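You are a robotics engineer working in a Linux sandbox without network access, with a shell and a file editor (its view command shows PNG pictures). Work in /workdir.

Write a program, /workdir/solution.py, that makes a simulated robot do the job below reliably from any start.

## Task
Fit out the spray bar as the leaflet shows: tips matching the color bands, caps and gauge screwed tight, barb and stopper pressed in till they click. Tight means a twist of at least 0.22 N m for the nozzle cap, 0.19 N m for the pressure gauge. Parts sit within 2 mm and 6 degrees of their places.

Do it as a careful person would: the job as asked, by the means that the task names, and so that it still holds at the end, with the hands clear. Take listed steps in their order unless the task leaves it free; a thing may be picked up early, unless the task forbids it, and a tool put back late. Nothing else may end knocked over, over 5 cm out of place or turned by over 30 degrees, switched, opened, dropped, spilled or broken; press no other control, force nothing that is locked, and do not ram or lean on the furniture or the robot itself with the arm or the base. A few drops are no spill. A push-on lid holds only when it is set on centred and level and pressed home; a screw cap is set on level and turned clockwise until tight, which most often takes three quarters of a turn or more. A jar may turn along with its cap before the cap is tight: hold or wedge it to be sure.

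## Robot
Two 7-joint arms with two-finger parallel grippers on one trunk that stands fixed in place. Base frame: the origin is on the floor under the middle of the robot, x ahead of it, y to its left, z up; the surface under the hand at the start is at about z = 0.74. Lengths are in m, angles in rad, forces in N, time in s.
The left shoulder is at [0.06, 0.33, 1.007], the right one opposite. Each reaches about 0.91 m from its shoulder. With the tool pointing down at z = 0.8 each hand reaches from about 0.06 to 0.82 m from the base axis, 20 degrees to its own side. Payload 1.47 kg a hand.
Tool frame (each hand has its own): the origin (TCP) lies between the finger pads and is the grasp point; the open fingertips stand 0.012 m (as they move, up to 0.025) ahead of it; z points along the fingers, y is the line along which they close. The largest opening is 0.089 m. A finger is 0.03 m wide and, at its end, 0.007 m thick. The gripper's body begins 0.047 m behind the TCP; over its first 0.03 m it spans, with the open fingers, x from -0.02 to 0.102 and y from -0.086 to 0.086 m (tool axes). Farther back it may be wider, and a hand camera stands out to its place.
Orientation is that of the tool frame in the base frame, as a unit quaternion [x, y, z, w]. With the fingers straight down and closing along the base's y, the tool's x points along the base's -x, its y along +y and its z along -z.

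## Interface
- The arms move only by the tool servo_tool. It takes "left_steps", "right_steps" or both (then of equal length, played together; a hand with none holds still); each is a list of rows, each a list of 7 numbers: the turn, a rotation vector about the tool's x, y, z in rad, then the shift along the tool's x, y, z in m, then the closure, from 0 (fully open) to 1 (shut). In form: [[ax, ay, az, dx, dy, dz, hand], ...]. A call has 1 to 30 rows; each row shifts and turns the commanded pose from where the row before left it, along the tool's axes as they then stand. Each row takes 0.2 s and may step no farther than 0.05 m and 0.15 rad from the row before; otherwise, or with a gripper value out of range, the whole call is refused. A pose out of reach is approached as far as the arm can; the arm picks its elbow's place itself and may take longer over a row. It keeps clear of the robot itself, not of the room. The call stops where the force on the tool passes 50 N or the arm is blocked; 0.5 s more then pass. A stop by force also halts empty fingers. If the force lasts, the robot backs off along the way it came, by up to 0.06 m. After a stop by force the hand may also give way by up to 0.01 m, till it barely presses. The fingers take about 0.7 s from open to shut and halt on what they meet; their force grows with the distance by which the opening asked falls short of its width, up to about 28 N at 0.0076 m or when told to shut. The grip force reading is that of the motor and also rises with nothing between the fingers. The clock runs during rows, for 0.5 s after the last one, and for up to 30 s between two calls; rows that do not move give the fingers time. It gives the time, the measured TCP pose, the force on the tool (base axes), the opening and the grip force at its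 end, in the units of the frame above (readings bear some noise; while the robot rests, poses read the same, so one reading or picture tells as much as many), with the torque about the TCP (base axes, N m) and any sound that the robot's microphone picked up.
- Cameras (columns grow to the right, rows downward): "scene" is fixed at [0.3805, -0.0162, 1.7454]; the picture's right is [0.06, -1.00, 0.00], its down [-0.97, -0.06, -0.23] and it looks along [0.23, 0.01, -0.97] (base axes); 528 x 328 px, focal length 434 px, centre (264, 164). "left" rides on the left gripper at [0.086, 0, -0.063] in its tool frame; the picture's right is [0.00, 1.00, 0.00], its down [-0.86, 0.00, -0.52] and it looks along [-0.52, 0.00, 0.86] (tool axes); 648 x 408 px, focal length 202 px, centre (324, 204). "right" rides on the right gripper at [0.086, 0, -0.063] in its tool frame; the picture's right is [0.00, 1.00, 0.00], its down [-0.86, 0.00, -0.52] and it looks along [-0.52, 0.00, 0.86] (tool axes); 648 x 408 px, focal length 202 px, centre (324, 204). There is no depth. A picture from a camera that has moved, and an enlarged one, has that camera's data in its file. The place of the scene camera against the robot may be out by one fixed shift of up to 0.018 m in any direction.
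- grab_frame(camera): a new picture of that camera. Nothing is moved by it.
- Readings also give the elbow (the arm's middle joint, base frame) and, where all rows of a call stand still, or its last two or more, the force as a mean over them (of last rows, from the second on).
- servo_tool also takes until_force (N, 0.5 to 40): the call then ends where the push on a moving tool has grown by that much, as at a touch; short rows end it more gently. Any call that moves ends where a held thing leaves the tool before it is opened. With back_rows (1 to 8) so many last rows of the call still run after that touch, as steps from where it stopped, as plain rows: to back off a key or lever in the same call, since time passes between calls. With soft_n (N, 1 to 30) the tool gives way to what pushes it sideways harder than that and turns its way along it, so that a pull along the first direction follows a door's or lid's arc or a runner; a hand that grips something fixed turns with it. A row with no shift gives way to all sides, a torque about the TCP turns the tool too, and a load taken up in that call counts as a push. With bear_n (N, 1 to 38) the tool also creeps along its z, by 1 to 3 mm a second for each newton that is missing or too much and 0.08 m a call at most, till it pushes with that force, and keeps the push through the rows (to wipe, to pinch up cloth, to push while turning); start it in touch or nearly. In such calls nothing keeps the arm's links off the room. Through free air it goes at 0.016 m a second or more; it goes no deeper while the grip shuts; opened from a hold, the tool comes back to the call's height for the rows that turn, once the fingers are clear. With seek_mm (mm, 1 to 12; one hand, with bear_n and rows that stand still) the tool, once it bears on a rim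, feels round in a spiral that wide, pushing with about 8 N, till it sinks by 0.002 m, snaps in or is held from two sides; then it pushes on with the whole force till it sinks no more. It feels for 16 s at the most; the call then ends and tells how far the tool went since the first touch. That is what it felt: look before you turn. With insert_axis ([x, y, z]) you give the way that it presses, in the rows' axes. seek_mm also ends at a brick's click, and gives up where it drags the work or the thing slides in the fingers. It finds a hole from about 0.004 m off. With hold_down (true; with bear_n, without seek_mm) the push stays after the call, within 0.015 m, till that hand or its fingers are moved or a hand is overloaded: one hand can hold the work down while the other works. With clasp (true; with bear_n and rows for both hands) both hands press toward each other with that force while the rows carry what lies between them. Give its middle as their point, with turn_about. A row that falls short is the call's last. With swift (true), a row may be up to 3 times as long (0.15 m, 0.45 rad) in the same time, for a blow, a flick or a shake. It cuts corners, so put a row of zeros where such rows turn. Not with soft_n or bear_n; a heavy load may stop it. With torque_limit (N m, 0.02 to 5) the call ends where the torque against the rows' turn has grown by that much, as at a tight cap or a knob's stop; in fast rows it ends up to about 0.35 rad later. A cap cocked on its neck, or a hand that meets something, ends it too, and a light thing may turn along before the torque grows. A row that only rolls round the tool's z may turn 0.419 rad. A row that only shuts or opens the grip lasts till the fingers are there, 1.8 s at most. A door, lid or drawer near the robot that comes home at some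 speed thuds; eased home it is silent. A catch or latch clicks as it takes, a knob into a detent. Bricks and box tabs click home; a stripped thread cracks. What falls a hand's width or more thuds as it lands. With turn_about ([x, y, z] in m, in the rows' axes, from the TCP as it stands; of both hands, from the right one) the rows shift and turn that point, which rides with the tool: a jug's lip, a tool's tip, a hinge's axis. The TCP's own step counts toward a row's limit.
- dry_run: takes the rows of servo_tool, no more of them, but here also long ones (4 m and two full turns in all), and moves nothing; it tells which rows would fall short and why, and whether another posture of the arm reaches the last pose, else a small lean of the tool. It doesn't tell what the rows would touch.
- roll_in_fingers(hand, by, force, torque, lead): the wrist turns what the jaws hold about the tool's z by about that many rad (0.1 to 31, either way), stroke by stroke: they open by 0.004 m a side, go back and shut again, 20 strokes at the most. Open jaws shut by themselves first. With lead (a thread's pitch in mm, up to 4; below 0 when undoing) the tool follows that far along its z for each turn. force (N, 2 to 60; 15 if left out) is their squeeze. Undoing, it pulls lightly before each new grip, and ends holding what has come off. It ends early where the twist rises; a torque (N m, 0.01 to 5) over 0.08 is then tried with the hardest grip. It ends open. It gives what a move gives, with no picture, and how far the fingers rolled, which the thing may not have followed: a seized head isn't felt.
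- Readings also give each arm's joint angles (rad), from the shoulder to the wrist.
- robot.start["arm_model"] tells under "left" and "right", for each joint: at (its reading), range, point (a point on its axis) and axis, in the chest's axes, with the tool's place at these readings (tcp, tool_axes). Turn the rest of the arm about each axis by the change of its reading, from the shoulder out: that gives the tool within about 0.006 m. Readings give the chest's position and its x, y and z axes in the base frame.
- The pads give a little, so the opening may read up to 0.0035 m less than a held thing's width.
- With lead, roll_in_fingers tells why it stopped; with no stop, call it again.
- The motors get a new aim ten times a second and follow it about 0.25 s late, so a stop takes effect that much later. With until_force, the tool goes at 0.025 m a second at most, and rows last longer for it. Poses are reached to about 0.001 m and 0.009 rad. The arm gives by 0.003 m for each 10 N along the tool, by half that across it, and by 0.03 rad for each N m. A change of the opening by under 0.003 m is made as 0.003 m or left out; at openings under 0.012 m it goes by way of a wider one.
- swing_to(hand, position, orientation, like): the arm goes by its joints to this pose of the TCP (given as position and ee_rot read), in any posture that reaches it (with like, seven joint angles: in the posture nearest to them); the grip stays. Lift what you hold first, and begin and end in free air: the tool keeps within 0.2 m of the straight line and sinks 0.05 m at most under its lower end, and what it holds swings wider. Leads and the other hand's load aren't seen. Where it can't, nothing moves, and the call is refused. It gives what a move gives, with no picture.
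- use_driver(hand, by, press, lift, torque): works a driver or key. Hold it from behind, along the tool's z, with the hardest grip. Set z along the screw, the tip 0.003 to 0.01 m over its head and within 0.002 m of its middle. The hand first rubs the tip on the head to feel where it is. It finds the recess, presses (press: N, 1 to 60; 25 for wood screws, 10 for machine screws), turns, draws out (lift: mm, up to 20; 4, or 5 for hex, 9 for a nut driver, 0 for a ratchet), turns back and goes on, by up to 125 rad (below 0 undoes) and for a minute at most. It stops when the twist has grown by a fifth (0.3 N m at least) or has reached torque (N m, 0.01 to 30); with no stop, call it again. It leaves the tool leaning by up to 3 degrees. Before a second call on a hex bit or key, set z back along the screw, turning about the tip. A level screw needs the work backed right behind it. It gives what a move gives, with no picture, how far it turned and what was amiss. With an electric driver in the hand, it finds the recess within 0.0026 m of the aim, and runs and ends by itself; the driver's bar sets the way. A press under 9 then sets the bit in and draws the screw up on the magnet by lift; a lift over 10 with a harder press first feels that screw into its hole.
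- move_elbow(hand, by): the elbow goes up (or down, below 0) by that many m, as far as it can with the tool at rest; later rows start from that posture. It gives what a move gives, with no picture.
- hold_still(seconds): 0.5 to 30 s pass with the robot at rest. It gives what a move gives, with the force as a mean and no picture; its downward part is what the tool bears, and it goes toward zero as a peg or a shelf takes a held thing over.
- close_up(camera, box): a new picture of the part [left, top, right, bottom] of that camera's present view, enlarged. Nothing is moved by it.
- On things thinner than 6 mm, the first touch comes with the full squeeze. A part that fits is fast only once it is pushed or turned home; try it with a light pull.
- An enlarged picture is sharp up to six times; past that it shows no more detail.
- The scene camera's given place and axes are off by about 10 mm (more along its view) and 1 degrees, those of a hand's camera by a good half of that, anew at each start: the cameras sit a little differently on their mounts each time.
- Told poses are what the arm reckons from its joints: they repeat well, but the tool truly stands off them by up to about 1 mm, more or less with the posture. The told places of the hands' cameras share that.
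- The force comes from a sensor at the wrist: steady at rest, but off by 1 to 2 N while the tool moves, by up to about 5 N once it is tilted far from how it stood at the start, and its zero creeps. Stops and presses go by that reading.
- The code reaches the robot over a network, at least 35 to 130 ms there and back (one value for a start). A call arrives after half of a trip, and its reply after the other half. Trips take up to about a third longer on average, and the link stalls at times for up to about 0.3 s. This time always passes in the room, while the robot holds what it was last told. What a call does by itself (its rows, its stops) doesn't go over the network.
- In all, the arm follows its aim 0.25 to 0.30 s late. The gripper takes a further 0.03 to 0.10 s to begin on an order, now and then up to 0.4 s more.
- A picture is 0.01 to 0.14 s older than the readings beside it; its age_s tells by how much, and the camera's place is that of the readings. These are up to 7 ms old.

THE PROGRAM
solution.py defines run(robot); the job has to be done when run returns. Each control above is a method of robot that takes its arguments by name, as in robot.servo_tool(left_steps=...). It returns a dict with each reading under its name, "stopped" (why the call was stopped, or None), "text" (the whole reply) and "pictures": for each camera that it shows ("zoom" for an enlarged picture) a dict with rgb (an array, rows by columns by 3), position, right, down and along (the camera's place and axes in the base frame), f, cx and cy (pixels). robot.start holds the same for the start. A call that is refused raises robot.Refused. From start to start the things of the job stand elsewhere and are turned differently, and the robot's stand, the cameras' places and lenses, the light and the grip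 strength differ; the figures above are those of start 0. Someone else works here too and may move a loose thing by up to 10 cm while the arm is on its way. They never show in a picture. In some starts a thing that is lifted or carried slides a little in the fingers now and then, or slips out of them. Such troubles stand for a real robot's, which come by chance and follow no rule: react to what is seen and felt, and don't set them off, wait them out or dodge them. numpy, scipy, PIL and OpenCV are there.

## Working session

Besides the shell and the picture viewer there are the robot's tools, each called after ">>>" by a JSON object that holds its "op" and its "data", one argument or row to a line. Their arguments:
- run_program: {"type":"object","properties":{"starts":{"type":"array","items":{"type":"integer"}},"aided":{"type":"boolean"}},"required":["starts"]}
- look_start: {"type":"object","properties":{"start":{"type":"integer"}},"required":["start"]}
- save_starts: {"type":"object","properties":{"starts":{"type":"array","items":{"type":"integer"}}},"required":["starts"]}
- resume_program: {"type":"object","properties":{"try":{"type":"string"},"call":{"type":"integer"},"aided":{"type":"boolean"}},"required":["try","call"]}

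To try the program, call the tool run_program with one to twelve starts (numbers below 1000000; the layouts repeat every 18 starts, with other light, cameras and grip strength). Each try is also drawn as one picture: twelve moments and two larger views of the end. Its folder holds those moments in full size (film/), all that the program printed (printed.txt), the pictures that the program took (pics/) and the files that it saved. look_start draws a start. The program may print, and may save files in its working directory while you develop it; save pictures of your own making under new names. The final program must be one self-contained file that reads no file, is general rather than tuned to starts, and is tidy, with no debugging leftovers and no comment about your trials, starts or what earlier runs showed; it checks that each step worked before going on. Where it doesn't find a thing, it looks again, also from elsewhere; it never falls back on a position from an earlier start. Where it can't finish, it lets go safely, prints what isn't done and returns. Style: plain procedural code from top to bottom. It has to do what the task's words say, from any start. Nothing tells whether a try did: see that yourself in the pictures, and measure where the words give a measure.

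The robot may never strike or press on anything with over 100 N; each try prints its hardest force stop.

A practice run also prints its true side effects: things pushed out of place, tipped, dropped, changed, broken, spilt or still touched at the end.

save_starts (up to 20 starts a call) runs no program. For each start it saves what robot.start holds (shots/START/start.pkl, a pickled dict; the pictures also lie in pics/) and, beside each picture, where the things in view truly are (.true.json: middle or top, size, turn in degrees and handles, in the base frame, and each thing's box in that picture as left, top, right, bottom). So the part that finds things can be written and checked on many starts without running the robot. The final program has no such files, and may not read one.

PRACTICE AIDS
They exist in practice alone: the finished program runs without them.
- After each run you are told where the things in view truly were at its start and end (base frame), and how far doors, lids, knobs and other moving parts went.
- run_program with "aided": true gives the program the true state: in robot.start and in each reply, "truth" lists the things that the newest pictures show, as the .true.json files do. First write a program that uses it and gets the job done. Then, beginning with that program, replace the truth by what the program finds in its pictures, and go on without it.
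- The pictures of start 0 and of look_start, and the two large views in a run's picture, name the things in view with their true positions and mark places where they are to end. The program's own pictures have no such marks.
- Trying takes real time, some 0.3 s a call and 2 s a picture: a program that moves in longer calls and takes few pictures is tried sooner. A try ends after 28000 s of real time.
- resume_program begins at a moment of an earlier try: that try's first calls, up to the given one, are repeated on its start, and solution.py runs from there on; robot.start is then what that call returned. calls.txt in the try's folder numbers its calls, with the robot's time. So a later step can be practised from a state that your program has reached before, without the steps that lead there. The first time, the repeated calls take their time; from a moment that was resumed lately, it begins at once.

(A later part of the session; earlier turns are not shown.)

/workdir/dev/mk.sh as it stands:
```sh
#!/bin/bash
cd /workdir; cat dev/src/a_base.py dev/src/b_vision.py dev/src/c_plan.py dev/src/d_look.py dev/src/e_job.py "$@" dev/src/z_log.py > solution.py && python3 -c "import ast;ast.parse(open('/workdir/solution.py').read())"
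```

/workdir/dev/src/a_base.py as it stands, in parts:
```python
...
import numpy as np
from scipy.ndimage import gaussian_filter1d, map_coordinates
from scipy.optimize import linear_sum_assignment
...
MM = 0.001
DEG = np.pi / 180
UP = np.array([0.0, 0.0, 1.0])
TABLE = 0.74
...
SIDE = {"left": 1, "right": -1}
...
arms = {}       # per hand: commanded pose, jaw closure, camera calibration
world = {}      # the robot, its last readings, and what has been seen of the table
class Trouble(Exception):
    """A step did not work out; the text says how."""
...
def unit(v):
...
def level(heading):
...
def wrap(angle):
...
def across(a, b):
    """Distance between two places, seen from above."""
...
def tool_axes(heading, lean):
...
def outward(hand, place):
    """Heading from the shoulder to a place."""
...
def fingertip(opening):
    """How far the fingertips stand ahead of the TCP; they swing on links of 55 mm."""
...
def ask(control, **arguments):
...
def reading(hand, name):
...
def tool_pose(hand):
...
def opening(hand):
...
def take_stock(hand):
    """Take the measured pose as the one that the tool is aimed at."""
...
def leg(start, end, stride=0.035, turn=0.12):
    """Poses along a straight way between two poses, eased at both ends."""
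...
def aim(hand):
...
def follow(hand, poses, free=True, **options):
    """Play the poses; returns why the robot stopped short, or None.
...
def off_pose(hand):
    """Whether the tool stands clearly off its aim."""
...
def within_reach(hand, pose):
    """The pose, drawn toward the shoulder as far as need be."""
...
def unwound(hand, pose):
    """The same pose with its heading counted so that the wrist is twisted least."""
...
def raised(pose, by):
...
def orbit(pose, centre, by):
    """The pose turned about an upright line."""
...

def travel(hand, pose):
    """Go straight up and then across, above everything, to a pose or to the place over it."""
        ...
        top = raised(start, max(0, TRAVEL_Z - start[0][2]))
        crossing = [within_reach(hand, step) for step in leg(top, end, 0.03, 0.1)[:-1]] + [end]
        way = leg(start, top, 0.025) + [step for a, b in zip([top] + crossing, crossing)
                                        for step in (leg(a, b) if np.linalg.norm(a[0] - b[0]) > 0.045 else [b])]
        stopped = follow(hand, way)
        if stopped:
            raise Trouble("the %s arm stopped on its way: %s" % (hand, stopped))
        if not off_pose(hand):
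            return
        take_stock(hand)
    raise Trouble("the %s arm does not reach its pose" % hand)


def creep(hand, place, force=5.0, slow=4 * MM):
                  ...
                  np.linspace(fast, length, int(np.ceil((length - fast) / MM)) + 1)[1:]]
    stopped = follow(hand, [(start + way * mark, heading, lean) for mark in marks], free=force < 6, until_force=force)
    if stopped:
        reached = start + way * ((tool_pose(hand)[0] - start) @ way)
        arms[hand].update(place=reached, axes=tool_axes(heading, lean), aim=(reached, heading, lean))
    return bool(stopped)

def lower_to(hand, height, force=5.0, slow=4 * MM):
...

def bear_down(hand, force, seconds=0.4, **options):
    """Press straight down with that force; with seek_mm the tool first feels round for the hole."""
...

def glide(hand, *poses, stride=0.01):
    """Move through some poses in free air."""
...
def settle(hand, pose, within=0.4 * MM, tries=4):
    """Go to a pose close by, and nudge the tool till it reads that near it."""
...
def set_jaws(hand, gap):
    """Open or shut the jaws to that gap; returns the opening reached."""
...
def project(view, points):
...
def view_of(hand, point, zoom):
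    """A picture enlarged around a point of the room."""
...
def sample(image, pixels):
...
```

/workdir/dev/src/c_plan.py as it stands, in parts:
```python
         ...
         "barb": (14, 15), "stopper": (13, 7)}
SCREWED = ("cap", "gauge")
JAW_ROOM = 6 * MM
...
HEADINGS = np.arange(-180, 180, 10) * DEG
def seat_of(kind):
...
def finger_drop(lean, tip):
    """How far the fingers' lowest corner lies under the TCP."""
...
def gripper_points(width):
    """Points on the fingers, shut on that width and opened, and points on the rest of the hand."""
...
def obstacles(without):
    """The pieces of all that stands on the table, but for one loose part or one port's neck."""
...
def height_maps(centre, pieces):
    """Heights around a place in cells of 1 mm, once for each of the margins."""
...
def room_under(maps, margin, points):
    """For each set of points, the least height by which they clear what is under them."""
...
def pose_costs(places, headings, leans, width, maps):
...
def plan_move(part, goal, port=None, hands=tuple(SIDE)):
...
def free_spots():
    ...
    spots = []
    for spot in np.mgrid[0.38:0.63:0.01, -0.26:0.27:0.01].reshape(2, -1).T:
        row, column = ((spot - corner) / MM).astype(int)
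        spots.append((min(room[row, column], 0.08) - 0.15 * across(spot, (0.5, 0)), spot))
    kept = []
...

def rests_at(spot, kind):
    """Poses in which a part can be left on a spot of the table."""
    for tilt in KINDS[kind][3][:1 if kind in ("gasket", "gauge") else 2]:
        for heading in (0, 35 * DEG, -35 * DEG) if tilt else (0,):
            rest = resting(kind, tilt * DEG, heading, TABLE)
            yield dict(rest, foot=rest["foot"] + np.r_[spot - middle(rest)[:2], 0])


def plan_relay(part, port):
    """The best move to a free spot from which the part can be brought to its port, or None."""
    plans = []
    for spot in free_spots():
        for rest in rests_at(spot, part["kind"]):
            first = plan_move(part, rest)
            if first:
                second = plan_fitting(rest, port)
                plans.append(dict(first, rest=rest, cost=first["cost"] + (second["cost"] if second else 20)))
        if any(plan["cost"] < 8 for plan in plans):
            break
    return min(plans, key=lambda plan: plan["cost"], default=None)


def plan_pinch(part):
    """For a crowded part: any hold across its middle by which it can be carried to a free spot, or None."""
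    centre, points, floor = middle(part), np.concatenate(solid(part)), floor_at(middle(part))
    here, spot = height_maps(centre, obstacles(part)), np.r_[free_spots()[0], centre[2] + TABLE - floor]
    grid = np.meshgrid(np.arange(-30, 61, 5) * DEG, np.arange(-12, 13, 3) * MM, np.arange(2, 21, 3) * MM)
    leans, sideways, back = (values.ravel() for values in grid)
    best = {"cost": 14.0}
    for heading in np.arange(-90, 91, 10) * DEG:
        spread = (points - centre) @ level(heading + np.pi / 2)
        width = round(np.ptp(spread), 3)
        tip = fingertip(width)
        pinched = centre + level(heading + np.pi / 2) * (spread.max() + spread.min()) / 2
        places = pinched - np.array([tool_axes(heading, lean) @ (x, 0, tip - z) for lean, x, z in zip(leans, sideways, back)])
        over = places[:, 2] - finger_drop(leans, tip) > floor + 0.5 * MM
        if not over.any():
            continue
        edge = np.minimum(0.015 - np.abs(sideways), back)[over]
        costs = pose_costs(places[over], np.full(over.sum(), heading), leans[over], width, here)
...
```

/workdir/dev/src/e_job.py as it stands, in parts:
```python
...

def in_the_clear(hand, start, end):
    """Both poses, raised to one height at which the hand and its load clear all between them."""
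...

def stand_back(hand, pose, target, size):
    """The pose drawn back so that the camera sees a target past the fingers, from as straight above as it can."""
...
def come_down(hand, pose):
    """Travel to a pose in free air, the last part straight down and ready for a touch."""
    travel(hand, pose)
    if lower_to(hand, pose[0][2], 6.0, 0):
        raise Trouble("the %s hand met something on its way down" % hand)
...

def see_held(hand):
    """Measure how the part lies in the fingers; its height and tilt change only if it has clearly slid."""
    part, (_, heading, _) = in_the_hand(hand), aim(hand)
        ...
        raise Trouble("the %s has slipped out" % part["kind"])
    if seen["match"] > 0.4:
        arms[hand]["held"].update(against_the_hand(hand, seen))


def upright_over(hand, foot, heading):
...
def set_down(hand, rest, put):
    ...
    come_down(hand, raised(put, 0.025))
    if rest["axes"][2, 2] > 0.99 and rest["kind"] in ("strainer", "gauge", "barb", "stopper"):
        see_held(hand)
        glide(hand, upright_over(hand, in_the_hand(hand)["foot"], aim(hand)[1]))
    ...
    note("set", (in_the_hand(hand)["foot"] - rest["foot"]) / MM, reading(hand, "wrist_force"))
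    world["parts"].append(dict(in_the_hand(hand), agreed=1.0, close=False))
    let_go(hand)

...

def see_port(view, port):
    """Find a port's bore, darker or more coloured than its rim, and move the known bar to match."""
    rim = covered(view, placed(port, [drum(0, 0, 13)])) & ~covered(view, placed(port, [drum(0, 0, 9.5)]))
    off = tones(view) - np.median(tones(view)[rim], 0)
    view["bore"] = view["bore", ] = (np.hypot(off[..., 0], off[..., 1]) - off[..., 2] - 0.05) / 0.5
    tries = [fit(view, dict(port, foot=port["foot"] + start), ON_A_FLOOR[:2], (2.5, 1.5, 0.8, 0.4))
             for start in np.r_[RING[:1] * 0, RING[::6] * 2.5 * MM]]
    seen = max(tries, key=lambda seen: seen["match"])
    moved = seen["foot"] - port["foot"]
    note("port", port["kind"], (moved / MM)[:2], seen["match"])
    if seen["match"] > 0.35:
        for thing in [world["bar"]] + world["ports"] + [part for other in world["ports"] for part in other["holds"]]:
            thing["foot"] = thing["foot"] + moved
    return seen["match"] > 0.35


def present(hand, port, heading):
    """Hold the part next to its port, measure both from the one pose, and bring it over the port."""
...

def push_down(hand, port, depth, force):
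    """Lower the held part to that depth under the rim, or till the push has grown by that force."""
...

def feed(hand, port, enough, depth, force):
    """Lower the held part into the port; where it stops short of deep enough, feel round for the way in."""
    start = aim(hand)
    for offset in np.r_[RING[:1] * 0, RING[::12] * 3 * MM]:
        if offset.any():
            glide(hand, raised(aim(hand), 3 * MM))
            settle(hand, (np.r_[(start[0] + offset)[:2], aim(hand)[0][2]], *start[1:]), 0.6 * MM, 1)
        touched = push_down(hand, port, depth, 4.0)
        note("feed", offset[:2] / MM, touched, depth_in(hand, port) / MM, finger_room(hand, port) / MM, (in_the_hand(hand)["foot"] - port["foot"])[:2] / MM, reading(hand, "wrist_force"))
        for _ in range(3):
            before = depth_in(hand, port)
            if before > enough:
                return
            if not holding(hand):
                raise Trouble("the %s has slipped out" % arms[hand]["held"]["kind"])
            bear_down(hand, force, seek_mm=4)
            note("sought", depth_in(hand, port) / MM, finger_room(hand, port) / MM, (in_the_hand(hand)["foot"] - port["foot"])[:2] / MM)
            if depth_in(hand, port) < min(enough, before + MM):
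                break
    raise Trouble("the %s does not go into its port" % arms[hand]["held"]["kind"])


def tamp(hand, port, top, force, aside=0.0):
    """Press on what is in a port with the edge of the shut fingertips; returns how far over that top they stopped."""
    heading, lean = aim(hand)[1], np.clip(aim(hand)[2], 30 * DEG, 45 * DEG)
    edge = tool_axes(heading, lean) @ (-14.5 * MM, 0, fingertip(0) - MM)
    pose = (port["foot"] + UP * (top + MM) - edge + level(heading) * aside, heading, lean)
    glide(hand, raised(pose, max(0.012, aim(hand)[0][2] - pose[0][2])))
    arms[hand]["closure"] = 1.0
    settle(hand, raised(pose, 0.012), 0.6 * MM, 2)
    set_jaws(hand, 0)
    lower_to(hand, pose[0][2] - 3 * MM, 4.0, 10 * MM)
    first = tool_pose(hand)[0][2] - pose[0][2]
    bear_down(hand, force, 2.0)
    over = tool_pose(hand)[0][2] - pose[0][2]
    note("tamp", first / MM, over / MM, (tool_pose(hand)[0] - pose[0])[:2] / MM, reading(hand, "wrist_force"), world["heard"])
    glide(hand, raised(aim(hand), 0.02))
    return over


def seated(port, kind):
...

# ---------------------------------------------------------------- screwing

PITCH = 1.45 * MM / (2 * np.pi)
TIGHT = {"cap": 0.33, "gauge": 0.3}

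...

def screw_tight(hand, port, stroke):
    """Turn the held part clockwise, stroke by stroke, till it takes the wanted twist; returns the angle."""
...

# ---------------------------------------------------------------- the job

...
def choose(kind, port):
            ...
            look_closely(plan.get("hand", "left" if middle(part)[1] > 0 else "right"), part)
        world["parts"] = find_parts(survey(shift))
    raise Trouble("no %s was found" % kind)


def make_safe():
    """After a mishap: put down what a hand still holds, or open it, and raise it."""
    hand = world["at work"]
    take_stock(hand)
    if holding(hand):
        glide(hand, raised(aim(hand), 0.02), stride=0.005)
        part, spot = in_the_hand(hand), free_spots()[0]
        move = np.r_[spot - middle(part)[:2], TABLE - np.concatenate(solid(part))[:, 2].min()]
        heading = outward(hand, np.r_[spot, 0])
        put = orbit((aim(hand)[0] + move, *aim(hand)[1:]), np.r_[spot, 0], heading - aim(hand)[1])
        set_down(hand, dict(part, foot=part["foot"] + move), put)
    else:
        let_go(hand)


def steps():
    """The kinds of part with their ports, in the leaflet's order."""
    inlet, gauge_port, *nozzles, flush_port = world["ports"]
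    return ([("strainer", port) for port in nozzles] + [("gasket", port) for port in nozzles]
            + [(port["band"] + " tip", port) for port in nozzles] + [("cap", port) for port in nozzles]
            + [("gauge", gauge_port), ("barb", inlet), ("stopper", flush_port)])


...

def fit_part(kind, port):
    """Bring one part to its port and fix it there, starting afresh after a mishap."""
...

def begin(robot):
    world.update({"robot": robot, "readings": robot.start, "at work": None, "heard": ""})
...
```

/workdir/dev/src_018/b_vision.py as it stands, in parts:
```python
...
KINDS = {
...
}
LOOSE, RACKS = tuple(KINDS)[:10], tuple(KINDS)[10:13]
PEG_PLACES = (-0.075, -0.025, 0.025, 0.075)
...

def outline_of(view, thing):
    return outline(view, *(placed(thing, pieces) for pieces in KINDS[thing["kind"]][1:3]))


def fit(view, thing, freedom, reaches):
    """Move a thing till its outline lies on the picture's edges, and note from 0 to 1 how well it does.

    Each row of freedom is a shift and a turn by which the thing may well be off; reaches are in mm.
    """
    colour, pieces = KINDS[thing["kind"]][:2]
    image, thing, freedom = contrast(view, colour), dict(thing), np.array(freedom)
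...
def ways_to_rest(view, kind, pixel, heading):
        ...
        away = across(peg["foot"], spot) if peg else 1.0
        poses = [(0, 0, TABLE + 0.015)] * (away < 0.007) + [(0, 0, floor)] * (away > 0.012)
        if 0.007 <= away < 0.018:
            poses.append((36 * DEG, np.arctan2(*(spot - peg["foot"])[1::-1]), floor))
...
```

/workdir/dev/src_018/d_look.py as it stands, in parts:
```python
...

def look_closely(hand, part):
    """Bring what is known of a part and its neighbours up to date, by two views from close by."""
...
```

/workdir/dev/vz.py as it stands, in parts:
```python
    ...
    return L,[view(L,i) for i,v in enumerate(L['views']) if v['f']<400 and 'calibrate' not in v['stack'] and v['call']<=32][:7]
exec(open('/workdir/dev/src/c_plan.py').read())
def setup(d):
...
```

```bash
cd /workdir; python3 - <<'E'
def sub(path, old, new, count=1):
    s=open(path).read(); assert old in s, (path, old[:60]); open(path,'w').write(s.replace(old,new,count))
def between(path, a, b, new):
    s=open(path).read(); i=s.index(a); j=s.index(b,i) if b else len(s); open(path,'w').write(s[:i]+new+s[j:])
A='dev/src/a_base.py'; B='dev/src/b_vision.py'; C='dev/src/c_plan.py'; D='dev/src/d_look.py'; J='dev/src/e_job.py'
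sub(A,'import gaussian_filter1d, map_coordinates','import gaussian_filter1d, map_coordinates, maximum_filter1d')
between(A,'def bear_down','def glide','''def press(hand, force, seconds, **options):
    """Press straight down with that force and ease off again; returns the height reached under the load."""
    heading, lean = aim(hand)[1:]
    heights = []
    for push, time, ways in ((force, seconds, options), (2.0, 0.8 + force / 30, {"soft_n": 3.0})):
        rows = [[0.0] * 6 + [arms[hand]["closure"]]] * round(time / 0.2)
        before = world["readings"]["clock"]
        reply = ask("servo_tool", **{hand + "_steps": rows}, bear_n=push, insert_axis=(-tool_pose(hand)[1][2]).tolist(), **ways)
        heights.append(tool_pose(hand)[0][2])
        note("bear", push, ways, round(reply["clock"] - before, 1), (tool_pose(hand)[0] - aim(hand)[0]) / MM, reading(hand, "wrist_force"), opening(hand) / MM, reply.get("heard") or "", (reply["stopped"] or "")[:90])
    take_stock(hand)
    arms[hand]["aim"] = aim(hand)[0], heading, lean
    return heights[0]


''')
sub(A,'''        crossing = [within_reach(hand, step) for step in leg(top, end, 0.03, 0.1)[:-1]] + [end]
        way = leg(start, top, 0.025) + [step for a, b in zip([top] + crossing, crossing)
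                                        for step in (leg(a, b) if np.linalg.norm(a[0] - b[0]) > 0.045 else [b])]
        stopped = follow(hand, way)
        if stopped:
            raise Trouble("the %s arm stopped on its way: %s" % (hand, stopped))
        if not off_pose(hand):
            return
        take_stock(hand)
''','''        if go_along(hand, [top] + [within_reach(hand, step) for step in leg(top, end, 0.03, 0.1)[:-1]] + [end]):
            return
''')
sub(A,'''def travel(hand, pose):''','''def go_along(hand, poses):
    """Move through poses in free air; returns whether the tool has reached the last."""
    stopped = follow(hand, [step for a, b in zip([aim(hand)] + poses, poses)
                            for step in (leg(a, b, 0.025) if np.linalg.norm(a[0] - b[0]) > 0.04 else [b])])
    if stopped:
        raise Trouble("the %s arm stopped on its way: %s" % (hand, stopped))
    arrived = not off_pose(hand)
    if not arrived:
        note("SHORT", (tool_pose(hand)[0] - aim(hand)[0]) / MM, reading(hand, "joint angles"))
        take_stock(hand)
    return arrived


def travel(hand, pose):''')
sub(A,'''    stopped = follow(hand, [(start + way * mark, heading, lean) for mark in marks], free=force < 6, until_force=force)
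''','''    stopped = follow(hand, [(start + way * mark, heading, lean) for mark in marks], free=force < 6, until_force=force)
    if stopped and "force" not in stopped:
        raise Trouble("the %s arm stopped on its way: %s" % (hand, stopped))
''')

sub(B,'''def outline_of(view, thing):
    return outline(view, *(placed(thing, pieces) for pieces in KINDS[thing["kind"]][1:3]))
''','''def outline_of(view, thing):
    """A thing's outline, with that of any hole through it."""
    points, normals = outline(view, *(placed(thing, pieces) for pieces in KINDS[thing["kind"]][1:3]))
    rims = placed(thing, np.split(HOLES[thing["kind"]], 2)) if thing["kind"] in HOLES else []
    for rim, other in zip(rims, rims[::-1]):
        pixels, beyond = project(view, rim), project(view, other)
        shown = np.array([inside(pixel, beyond) > 0 for pixel in pixels]) & (sample(own_fingers(view), pixels) == 0)
        points, normals = np.r_[points, rim[shown]], np.r_[normals, unit(pixels.mean(0) - pixels[shown])]
    return points, normals
''')
sub(B,'''LOOSE, RACKS =''','''HOLES = {"gasket": drum(0, 4, 4.7)}
LOOSE, RACKS =''')
sub(B,'''[(0, 0, floor)] * (away > 0.012)
        if 0.007 <= away < 0.018:''','''[(0, 0, floor)] * (away > 0.0135)
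        if 0.007 <= away < 0.0165:''')

sub(C,'''np.mgrid[0.38:0.63:0.01, -0.26:0.27:0.01]''','''np.mgrid[0.44:0.63:0.01, -0.26:0.27:0.01]''')
sub(C,'''across(spot, (0.5, 0))''','''across(spot, (0.53, 0))''')
between(C,'def rests_at','def plan_pinch','''def rests_at(spot, kind):
    """Poses in which a part can be let go on a spot of the table, each with the pose in which it comes to rest."""
    for tilts in RELEASES[kind.split()[-1]]:
        for heading in np.array([0, 35, -35, 180, 145, -145]) * DEG if tilts[0] else (0,):
            poses = [resting(kind, tilt * DEG, heading, TABLE) for tilt in tilts]
            yield [dict(pose, foot=pose["foot"] + np.r_[spot - middle(pose)[:2], 0]) for pose in poses]


def plan_relay(part, port):
    """The best move to a free spot from which the part can be brought to its port, or None."""
    plans = []
    for spot in free_spots():
        for release, rest in rests_at(spot, part["kind"]):
            first = plan_move(part, release)
            if first:
                second = plan_fitting(rest, port)
                further = 15 + 5 * (abs(rest["axes"][2, 2] - part["axes"][2, 2]) < 0.1)
                plans.append(dict(first, rest=rest, cost=first["cost"] + (second["cost"] if second else further)))
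                if plans[-1]["cost"] < 4:
                    return plans[-1]
        if any(plan["cost"] < 8 for plan in plans):
            break
    return min(plans, key=lambda plan: plan["cost"], default=None)


def plan_tamping(port, top):
    """The hand and the pose that put the edge of the shut fingertips on a port's middle, that high over its rim."""
    headings, leans = (values.ravel() for values in np.meshgrid(HEADINGS[9:28], np.arange(30, 61, 5) * DEG))
    edge = (-14.5 * MM, 0, fingertip(0) - MM)
    places = port["foot"] + UP * top - np.array([tool_axes(*turn) @ edge for turn in zip(headings, leans)])
    costs = pose_costs(places, headings, leans, 0.0, height_maps(port["foot"], obstacles(port)))
    for hand in SIDE:
        costs[hand] += (leans - 30 * DEG) / (20 * DEG) + (hand != world["at work"]) + 0.6 * np.abs(wrap(headings - aim(world["at work"])[1]))
    hand = min(SIDE, key=lambda hand: costs[hand].min())
    best = costs[hand].argmin()
    return hand, (places[best], headings[best], leans[best])


''')
sub(C,'''SCREWED =''','''# Per kind: the tilts at which it may be let go on the table, each with the tilt that it then takes.
RELEASES = {"strainer": ((0, 0), (83, 83)), "gasket": ((0, 0), (30, 0)), "tip": ((0, 0), (28, 0), (101, 101)),
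            "cap": ((0, 0), (35, 0), (90, 90)), "gauge": ((0, 0), (50, 50)), "barb": ((0, 0), (97, 97)),
            "stopper": ((0, 0), (90, 90))}
SCREWED =''')

sub(D,'''def look_closely''','''def look_again(shift, spot):
    """Find the racks and the loose parts anew, with one more view of a spot."""
    views = [look_down(world["at work"], spot, 0.27, outward(world["at work"], spot), 1.7, shift)] + survey(shift)
    racks = find_racks(views)
    world["racks"] = racks + [rack for rack in world["racks"] if rack["kind"] not in [new["kind"] for new in racks]]
    world["parts"] = find_parts(views)


def look_closely''')

between(J,'def in_the_clear','def stand_back','''def clear_heights(hand, poses, margin, room):
    """For each pose, the height of the tool at which the hand and its load clear what stands under them."""
    points = np.concatenate(list(gripper_points(jaw_gap(hand))) + load(hand))
    maps = height_maps((poses[0][0] + poses[-1][0]) / 2, obstacles(None))
    return np.array([place[2] + room - room_under(maps, margin, place + points @ tool_axes(heading, lean).T)
                     for place, heading, lean in poses])


def in_the_clear(hand, start, end):
    """Both poses, raised to one height at which the hand and its load clear all between them."""
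    height = max(start[0][2], end[0][2], *clear_heights(hand, [start] + leg(start, end, 0.008), 2, 4 * MM))
    return [raised(pose, height - pose[0][2]) for pose in (start, end)]


def skim(hand, end):
    """Move over to a pose, or to the place above it, as low as is safe; returns whether the tool got there."""
    poses = [aim(hand)] + [within_reach(hand, step) for step in leg(aim(hand), end, 0.018, 0.08)[:-1]] + [end]
    least = [TABLE + 0.03 + finger_drop(lean, 0.025) for _, _, lean in poses]
    heights = maximum_filter1d(np.maximum(least, clear_heights(hand, poses, 3, 0.012)), 5)
    heights[[0, -1]] = np.maximum(heights[[0, -1]], (poses[0][0][2], end[0][2]))
    apart = np.abs(np.subtract.outer(range(len(poses)), range(len(poses))))
    heights = (heights - 0.02 * apart).max(1)
    return go_along(hand, [raised(pose, height - pose[0][2]) for pose, height in zip(poses, heights)])


''')
sub(J,'''    """Travel to a pose in free air, the last part straight down and ready for a touch."""
    travel(hand, pose)
''','''    """Go to a pose in free air, the last part straight down and ready for a touch; loads are carried low."""
    low = arms[hand]["held"] or across(aim(hand)[0], pose[0]) < 0.12
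    if not (low and skim(hand, unwound(hand, pose))):
        travel(hand, pose)
''')
sub(J,'''    if seen["match"] > 0.4:
        arms[hand]["held"].update(against_the_hand(hand, seen))
''','''    if seen["match"] > 0.4:
        arms[hand]["held"].update(against_the_hand(hand, seen))
    return seen["match"] > 0.4
''')
sub(J,'''    if rest["axes"][2, 2] > 0.99 and rest["kind"] in ("strainer", "gauge", "barb", "stopper"):
''','''    if rest["axes"][2, 2] > 0.99 and rest["kind"] in ("strainer", "gauge", "barb", "stopper") and put[2] > -15 * DEG:
''')
sub(J,'''    world["parts"].append(dict(in_the_hand(hand), agreed=1.0, close=False))
''','''    world["parts"].append(dict(rest, agreed=1.0, close=False))
''')
between(J,'def see_port','def present','''def see_port(view, port):
    """Find a port's bore, darker or more coloured than its rim, or the tip in it; the known bar is moved to match."""
    rim = covered(view, placed(port, [drum(0, 0, 13)])) & ~covered(view, placed(port, [drum(0, 0, 9.5)]))
    off = tones(view) - np.median(tones(view)[rim], 0)
    view["bore"] = view["bore", ] = (np.hypot(off[..., 0], off[..., 1]) - off[..., 2] - 0.05) / 0.5
    mark = port["holds"][2] if len(port["holds"]) > 2 else port
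    tries = [fit(view, dict(mark, foot=mark["foot"] + start), ON_A_FLOOR[:2], (2.5, 1.5, 0.8, 0.4))
             for start in np.r_[RING[:1] * 0, RING[::6] * 2.5 * MM]]
    seen = max(tries, key=lambda seen: seen["match"])
    moved = seen["foot"] - mark["foot"]
    note("port", mark["kind"], (moved / MM)[:2], seen["match"])
    if seen["match"] > 0.45:
        for thing in [world["bar"]] + world["ports"] + [part for other in world["ports"] for part in other["holds"]]:
            thing["foot"] = thing["foot"] + moved


''')
sub(J,'''    see_held(hand)
    see_port(view_of''','''    if not see_held(hand) and port["kind"] == "nozzle":
        raise Trouble("the %s sits askew in the fingers" % arms[hand]["held"]["kind"])
    see_port(view_of''')
between(J,'def push_down','# ---------------------------------------------------------------- screwing','''def feed(hand, port, enough, depth, force):
    """Lower the held part into the port; where it stops short of deep enough, press and then feel round for the way in."""
    start, kind = aim(hand), arms[hand]["held"]["kind"]
    for offset in np.r_[RING[:1] * 0, RING[::12] * 3 * MM]:
        if offset.any():
            glide(hand, raised(aim(hand), 3 * MM))
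            settle(hand, (np.r_[(start[0] + offset)[:2], aim(hand)[0][2]], *start[1:]), 0.6 * MM, 1)
        touched = lower_to(hand, aim(hand)[0][2] - depth + depth_in(hand, port), 4.0, depth + 4 * MM)
        note("feed", offset[:2] / MM, touched, depth_in(hand, port) / MM, finger_room(hand, port) / MM, (in_the_hand(hand)["foot"] - port["foot"])[:2] / MM, reading(hand, "wrist_force"))
        for attempt in range(4):
            before = depth_in(hand, port)
            if not holding(hand):
                raise Trouble("the %s has slipped out" % kind)
            if before > enough:
                return
            press(hand, force, 1.4, **({"seek_mm": 4} if attempt else {}))
            note("sought", depth_in(hand, port) / MM, finger_room(hand, port) / MM, (in_the_hand(hand)["foot"] - port["foot"])[:2] / MM)
            if attempt and depth_in(hand, port) < min(enough, before + MM):
                break
    raise Trouble("the %s does not go into its port" % kind)


def put_in(hand, port):
    """Put the held part into its port as far as the fingers allow, and let it go."""
    kind = arms[hand]["held"]["kind"]
    depth, room = seat_of(kind)[0], finger_room(hand, port) + depth_in(hand, port)
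    if kind == "strainer":
        feed(hand, port, min(15 * MM, room - 3 * MM), min(depth, room) - 1.5 * MM, 8.0)
    elif kind == "gasket":
        feed(hand, port, room - 2.5 * MM, room + 3 * MM, 8.0)
    elif port["kind"] == "nozzle":
        feed(hand, port, depth - 0.9 * MM, depth + 4 * MM, 12.0)
    else:
        feed(hand, port, 5 * MM, depth, 10.0)
    let_go(hand)


def seated(port, kind):
    return {"kind": kind, "foot": port["foot"] - UP * seat_of(kind)[0], "axes": np.eye(3)}


def top_of(kind):
    """How far a seated part stands over its port's rim."""
    return max(piece[:, 2].max() for piece in KINDS[kind][1] + KINDS[kind][2]) - seat_of(kind)[0]


def look_into(port, kind):
    """The part as a look from straight above shows it upright in its port, or None."""
    top = port["foot"] + UP * max(0, top_of(kind))
    hand, pose = plan_tamping(port, top[2] - port["foot"][2] + 0.018)
    put_to_work(hand)
    arms[hand]["closure"] = 0.75
    come_down(hand, in_the_clear(hand, stand_back(hand, pose, top, radius_of(kind) + 4 * MM), pose)[0])
    view, part = view_of(hand, top, 6 if radius_of(kind) < 0.015 else 4), seated(port, kind)
    seen = fit(view, part, [shift((1, 0, 0), 0.002), shift((0, 1, 0), 0.002), shift(UP, 0.002)], (3, 2, 1, 0.6, 0.4))
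    note("sits", kind, (seen["foot"] - part["foot"]) / MM, seen["match"])
    return seen if seen["match"] > 0.4 and across(seen["foot"], part["foot"]) < 3 * MM else None


def tamp(port, kind, force, aside=0.0):
    """Press on a part in its port with the edge of the shut fingertips; returns how far over its seat it stays."""
    hand, pose = plan_tamping(port, top_of(kind))
    put_to_work(hand)
    pose = unwound(hand, (pose[0] + level(pose[1]) * aside, *pose[1:]))
    above = raised(pose, 0.012 - min(0, top_of(kind)))
    come_down(hand, above)
    set_jaws(hand, 0)
    settle(hand, above, 0.6 * MM, 2)
    lower_to(hand, pose[0][2] - 3 * MM, 4.0, 10 * MM)
    first = tool_pose(hand)[0][2] - pose[0][2]
    over = press(hand, force, 2.4, soft_n=3.0) - pose[0][2]
    note("tamp", first / MM, over / MM, (tool_pose(hand)[0] - pose[0])[:2] / MM, np.degrees(pose[1:]), world["heard"])
    glide(hand, raised(aim(hand), 0.015))
    return over


def press_home(port, kind):
    """Seat a gasket, or press the barb or the stopper till it clicks."""
    for force, aside in ((25.0, 0), (38.0, 0), (38.0, 2.5 * MM), (38.0, -2.5 * MM)):
        over = tamp(port, kind, force, aside)
        if "snap" in world["heard"] or kind == "gasket" and over < 1.2 * MM:
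            return
    raise Trouble("the %s does not go home" % kind)


''')
between(J,'def screw_tight','# ---------------------------------------------------------------- the job','''def regrip(hand, port, home, heading, turned):
    """Swing the open jaws round the part to that heading and shut them again."""
    pose = raised(orbit(home, port["foot"], heading - home[1]), -turned * PITCH)
    turns = np.linspace(aim(hand)[1] - heading, 0, int(abs(aim(hand)[1] - heading) / 0.12) + 2)[1:]
    follow(hand, [orbit(pose, port["foot"], turn) for turn in turns])
    settle(hand, pose, MM, 1)
    set_jaws(hand, 0)
    if not holding(hand):
        raise Trouble("the %s is no longer on its port" % arms[hand]["held"]["kind"])


def unscrew(hand, port, home, stroke, turned):
    """Turn a part back off its thread; ends holding it."""
    while turned > -0.5:
        set_jaws(hand, arms[hand]["held"]["width"] + 9 * MM)
        regrip(hand, port, home, stroke[1], max(0, turned))
        start, turns = as_measured(hand), np.linspace(0, stroke[0] - stroke[1], 24)[1:]
        follow(hand, [raised(orbit(start, port["foot"], turn), turn * PITCH) for turn in turns], free=False)
        turned -= turns[-1]


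def screw_in(hand, port, plan):
    """Set the held cap or gauge on its thread and turn it clockwise, stroke by stroke, till it is tight."""
    kind, width = arms[hand]["held"]["kind"], arms[hand]["held"]["width"]
    wanted, least_turn = THREADS[kind]
    feed(hand, port, 6 * MM if kind == "cap" else 4 * MM, seat_of(kind)[0] + MM, 10.0)
    home, turned = aim(hand), 0.0
    stroke = np.array(plan["stroke"]) + home[1] - plan["put"][1]
    while turned < least_turn + 4 * np.pi:
        start, tight = aim(hand)[1], False
        while not tight and aim(hand)[1] > stroke[1] + 5 * DEG:
            if turn_clockwise(hand, port, aim(hand)[1] - stroke[1], 2.5 * MM * (turned < np.pi)):
                tight = pull_tight(hand, port, wanted)
        turned += start - aim(hand)[1]
        loaded = twist_on(hand, port)
        force = reading(hand, "wrist_force")
        set_jaws(hand, width + 9 * MM)
        note("turn", np.degrees(turned), (tool_pose(hand)[0] - home[0])[2] / MM, depth_in(hand, port) / MM, force, loaded - twist_on(hand, port), tight, world["heard"])
        if tight and loaded - twist_on(hand, port) > 0.85 * wanted:
            if turned > least_turn:
                return let_go(hand)
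            unscrew(hand, port, home, stroke, turned)
            raise Trouble("the %s was cocked on its thread" % kind)
        regrip(hand, port, home, stroke[0], turned)
    raise Trouble("the %s does not get tight" % kind)


''')
sub(J,'''TIGHT = {"cap": 0.33, "gauge": 0.3}''','''# Per kind: the twist to reach, in N m, and the least turn after which it may come.
THREADS = {"cap": (0.33, 250 * DEG), "gauge": (0.3, 800 * DEG)}''')
sub(J,'''        world["parts"] = find_parts(survey(shift))
''','''        look_again(shift, port["foot"])
''')
between(J,'def fit_part','def begin','''def bring(kind, port):
    """Take a part of that kind to its port, by way of the table where one grip will not do, and put it in."""
    for _ in range(5):
        part, plan = choose(kind, port)
        hand = plan["hand"]
        note("PLAN", kind, middle(part)[:2] / MM, round(np.degrees(np.arccos(part["axes"][2, 2]))), "relay" * ("rest" in plan), hand, plan["cost"], np.degrees([plan["pick"][1], plan["pick"][2], plan["put"][1], plan["put"][2]]), plan["grip"].get("lowest", 0) / MM, plan["grip"].get("ahead", 0) / MM, plan["grip"].get("cover", 0.0))
        pick_up(part, plan)
        if "rest" not in plan:
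            present(hand, port, plan["put"][1])
            world["heard"] = ""
            return screw_in(hand, port, plan) if kind in SCREWED else put_in(hand, port)
        set_down(hand, plan["rest"], unwound(hand, plan["put"]))
    raise Trouble("the %s cannot be brought into a good pose" % kind)


def fit_part(kind, port):
    """Fit one part and check it; after a mishap, see first whether it has ended up in its port."""
    fallen_in = False
    for _ in range(6):
        try:
            if not fallen_in:
                bring(kind, port)
            port["holds"].append(seated(port, kind))
            if kind not in SCREWED and not look_into(port, kind):
                raise Trouble("the %s does not sit in its port" % kind)
            if kind in ("gasket", "barb", "stopper"):
                press_home(port, kind)
            return
        except Trouble as trouble:
            note("TROUBLE", trouble, tool_pose(world["at work"])[0])
            port["holds"] = [part for part in port["holds"] if part["kind"] != kind]
            spot = tool_pose(world["at work"])[0]
            if not make_safe():
                seen = across(spot, port["foot"]) < 0.08 and look_into(port, kind)
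                fallen_in = bool(seen) and kind not in SCREWED
                if not seen:
                    look_again(SURVEYS[0], spot)
                elif not fallen_in:
                    world["parts"].append(dict(seen, foot=port["foot"] - UP * 7 * MM, agreed=2.0, close=True))
    raise Trouble("the %s could not be fitted" % kind)


''')
between(J,'def make_safe','def steps','''def make_safe():
    """After a mishap: put down what the hand still holds, or else open it and raise it; returns whether it held."""
    hand = world["at work"]
    take_stock(hand)
    if not holding(hand):
        let_go(hand)
        return False
    try:
        glide(hand, raised(aim(hand), 0.02), stride=0.005)
        part, spot = in_the_hand(hand), free_spots()[0]
        move = np.r_[spot - middle(part)[:2], TABLE - np.concatenate(solid(part))[:, 2].min()]
        heading = outward(hand, np.r_[spot, 0])
        put = orbit((aim(hand)[0] + move, *aim(hand)[1:]), np.r_[spot, 0], heading - aim(hand)[1])
        set_down(hand, dict(part, foot=part["foot"] + move), put)
    except Trouble:
        take_stock(hand)
        let_go(hand)
        return False
    return True


''')
E
dev/mk.sh; cat dev/vz.py | head -30; cat dev/t14.py
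```

```text
import sys; sys.path.insert(0,'/workdir/dev')
from lg import *; from mont import mont
import time
for _f in ('a_base','b_vision'): exec(open('/workdir/dev/src/%s.py'%_f).read())
def draw(v,things,im=None,col=(0,255,255),txt=True):
    im=bgr(v) if im is None else im
    for t in things:
        P,n=outline_of(v,t)
        for p in project(v,P): cv2.circle(im,(int(p[0]*16-8),int(p[1]*16-8)),8,col,-1,cv2.LINE_AA,4)
        if txt and len(P):
            p=project(v,P).max(0); cv2.putText(im,'%s %.2f'%(t['kind'][:5],t.get('match',0)),(int(p[0])-20,int(p[1])+8),0,0.38,(255,255,255),1,cv2.LINE_AA)
    return im
def survey_views(d):
    L=load(d)
    for h in SIDE:
        arms[h]=dict(L['arms'][h]); 
        if 'table' not in arms[h]:
            i=[i for i,v in enumerate(L['views']) if v['hand']==h][0]; arms[h]['table']=np.median(chroma(view(L,i)['rgb'][:80]),(0,1))
    return L,[view(L,i) for i,v in enumerate(L['views']) if v['f']<400 and 'calibrate' not in v['stack'] and v['call']<=32][:7]
exec(open('/workdir/dev/src/c_plan.py').read())
def setup(d):
    L,vs=survey_views(d); world['racks']=[]; world['at work']='left'
    world['leaflet']=find_leaflet(vs[:6]); world['racks']=find_racks(vs[:6]); world['bar'],world['ports']=find_ports(vs,*find_stands(vs[:6]))
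    world['parts']=find_parts(vs)
    return L,vs
def short(p):
    if not p: return 'NONE'
    g=p['grip']
    return '%s c%.1f lean %d/%d/%d head %d/%d ahead %.0f low %.1f w %.0f cov %.2f str %d'%(p['hand'][0],p['cost'],*np.degrees([p['pick'][2],g['lean'],p['put'][2],p['pick'][1],p['put'][1]]).round(),g['ahead']*1e3,g['lowest']*1e3,g['width']*1e3,g['cover'],round(np.degrees(p['stroke'][0]-p['stroke'][1])))
exec(open('/workdir/dev/vz.py').read())
import glob
NAME={'tip strainer':'strainer','tip gasket':'gasket','nozzle cap':'cap'}
def tk(n): return NAME.get(n,n.replace(' spray',''))
for d in sorted(glob.glob('/workdir/runs/017_*'))+sorted(glob.glob('/workdir/runs/010_*'))+['/workdir/runs/011_start0']:
    t=time.time(); L,vs=setup(d); T=[(tk(e['name']),np.array(e['centre'])) for e in truth(L['k'])]
    out=[]
    for p in world['parts']:
        m=middle(p); near=min(T,key=lambda e:across(e[1],m)); dd=across(near[1],m)
        tilt=round(np.degrees(np.arccos(np.clip(p['axes'][2,2],-1,1))))
        if dd>0.008 or near[0]!=p['kind'] or p['kind'] in('barb','stopper','gauge'):
            out.append('%s(%.0f,%.0f t%d m%.2f%s)'%(p['kind'],m[0]*1e3,m[1]*1e3,tilt,p['agreed'],' IS '+near[0] if dd<0.012 and near[0]!=p['kind'] else ''))
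    low=min(p['agreed'] for p in world['parts'] if any(k==p['kind'] and across(middle(p),c)<0.008 for k,c in T))
    miss=['%s(%.0f,%.0f)'%(k,c[0]*1e3,c[1]*1e3) for k,c in T if k in LOOSE and not any(p['kind']==k and across(middle(p),c)<0.008 for p in world['parts'])]
    print(L['k'],L['k']%18,'bar',(world['bar']['foot'][:2]*1e3).round(),round(np.degrees(np.arctan2(world['bar']['axes'][1,0],world['bar']['axes'][0,0]))),' '.join(out),'MISS',miss,'low %.2f'%low,len(vs),'%.0fs'%(time.time()-t),flush=True)
```

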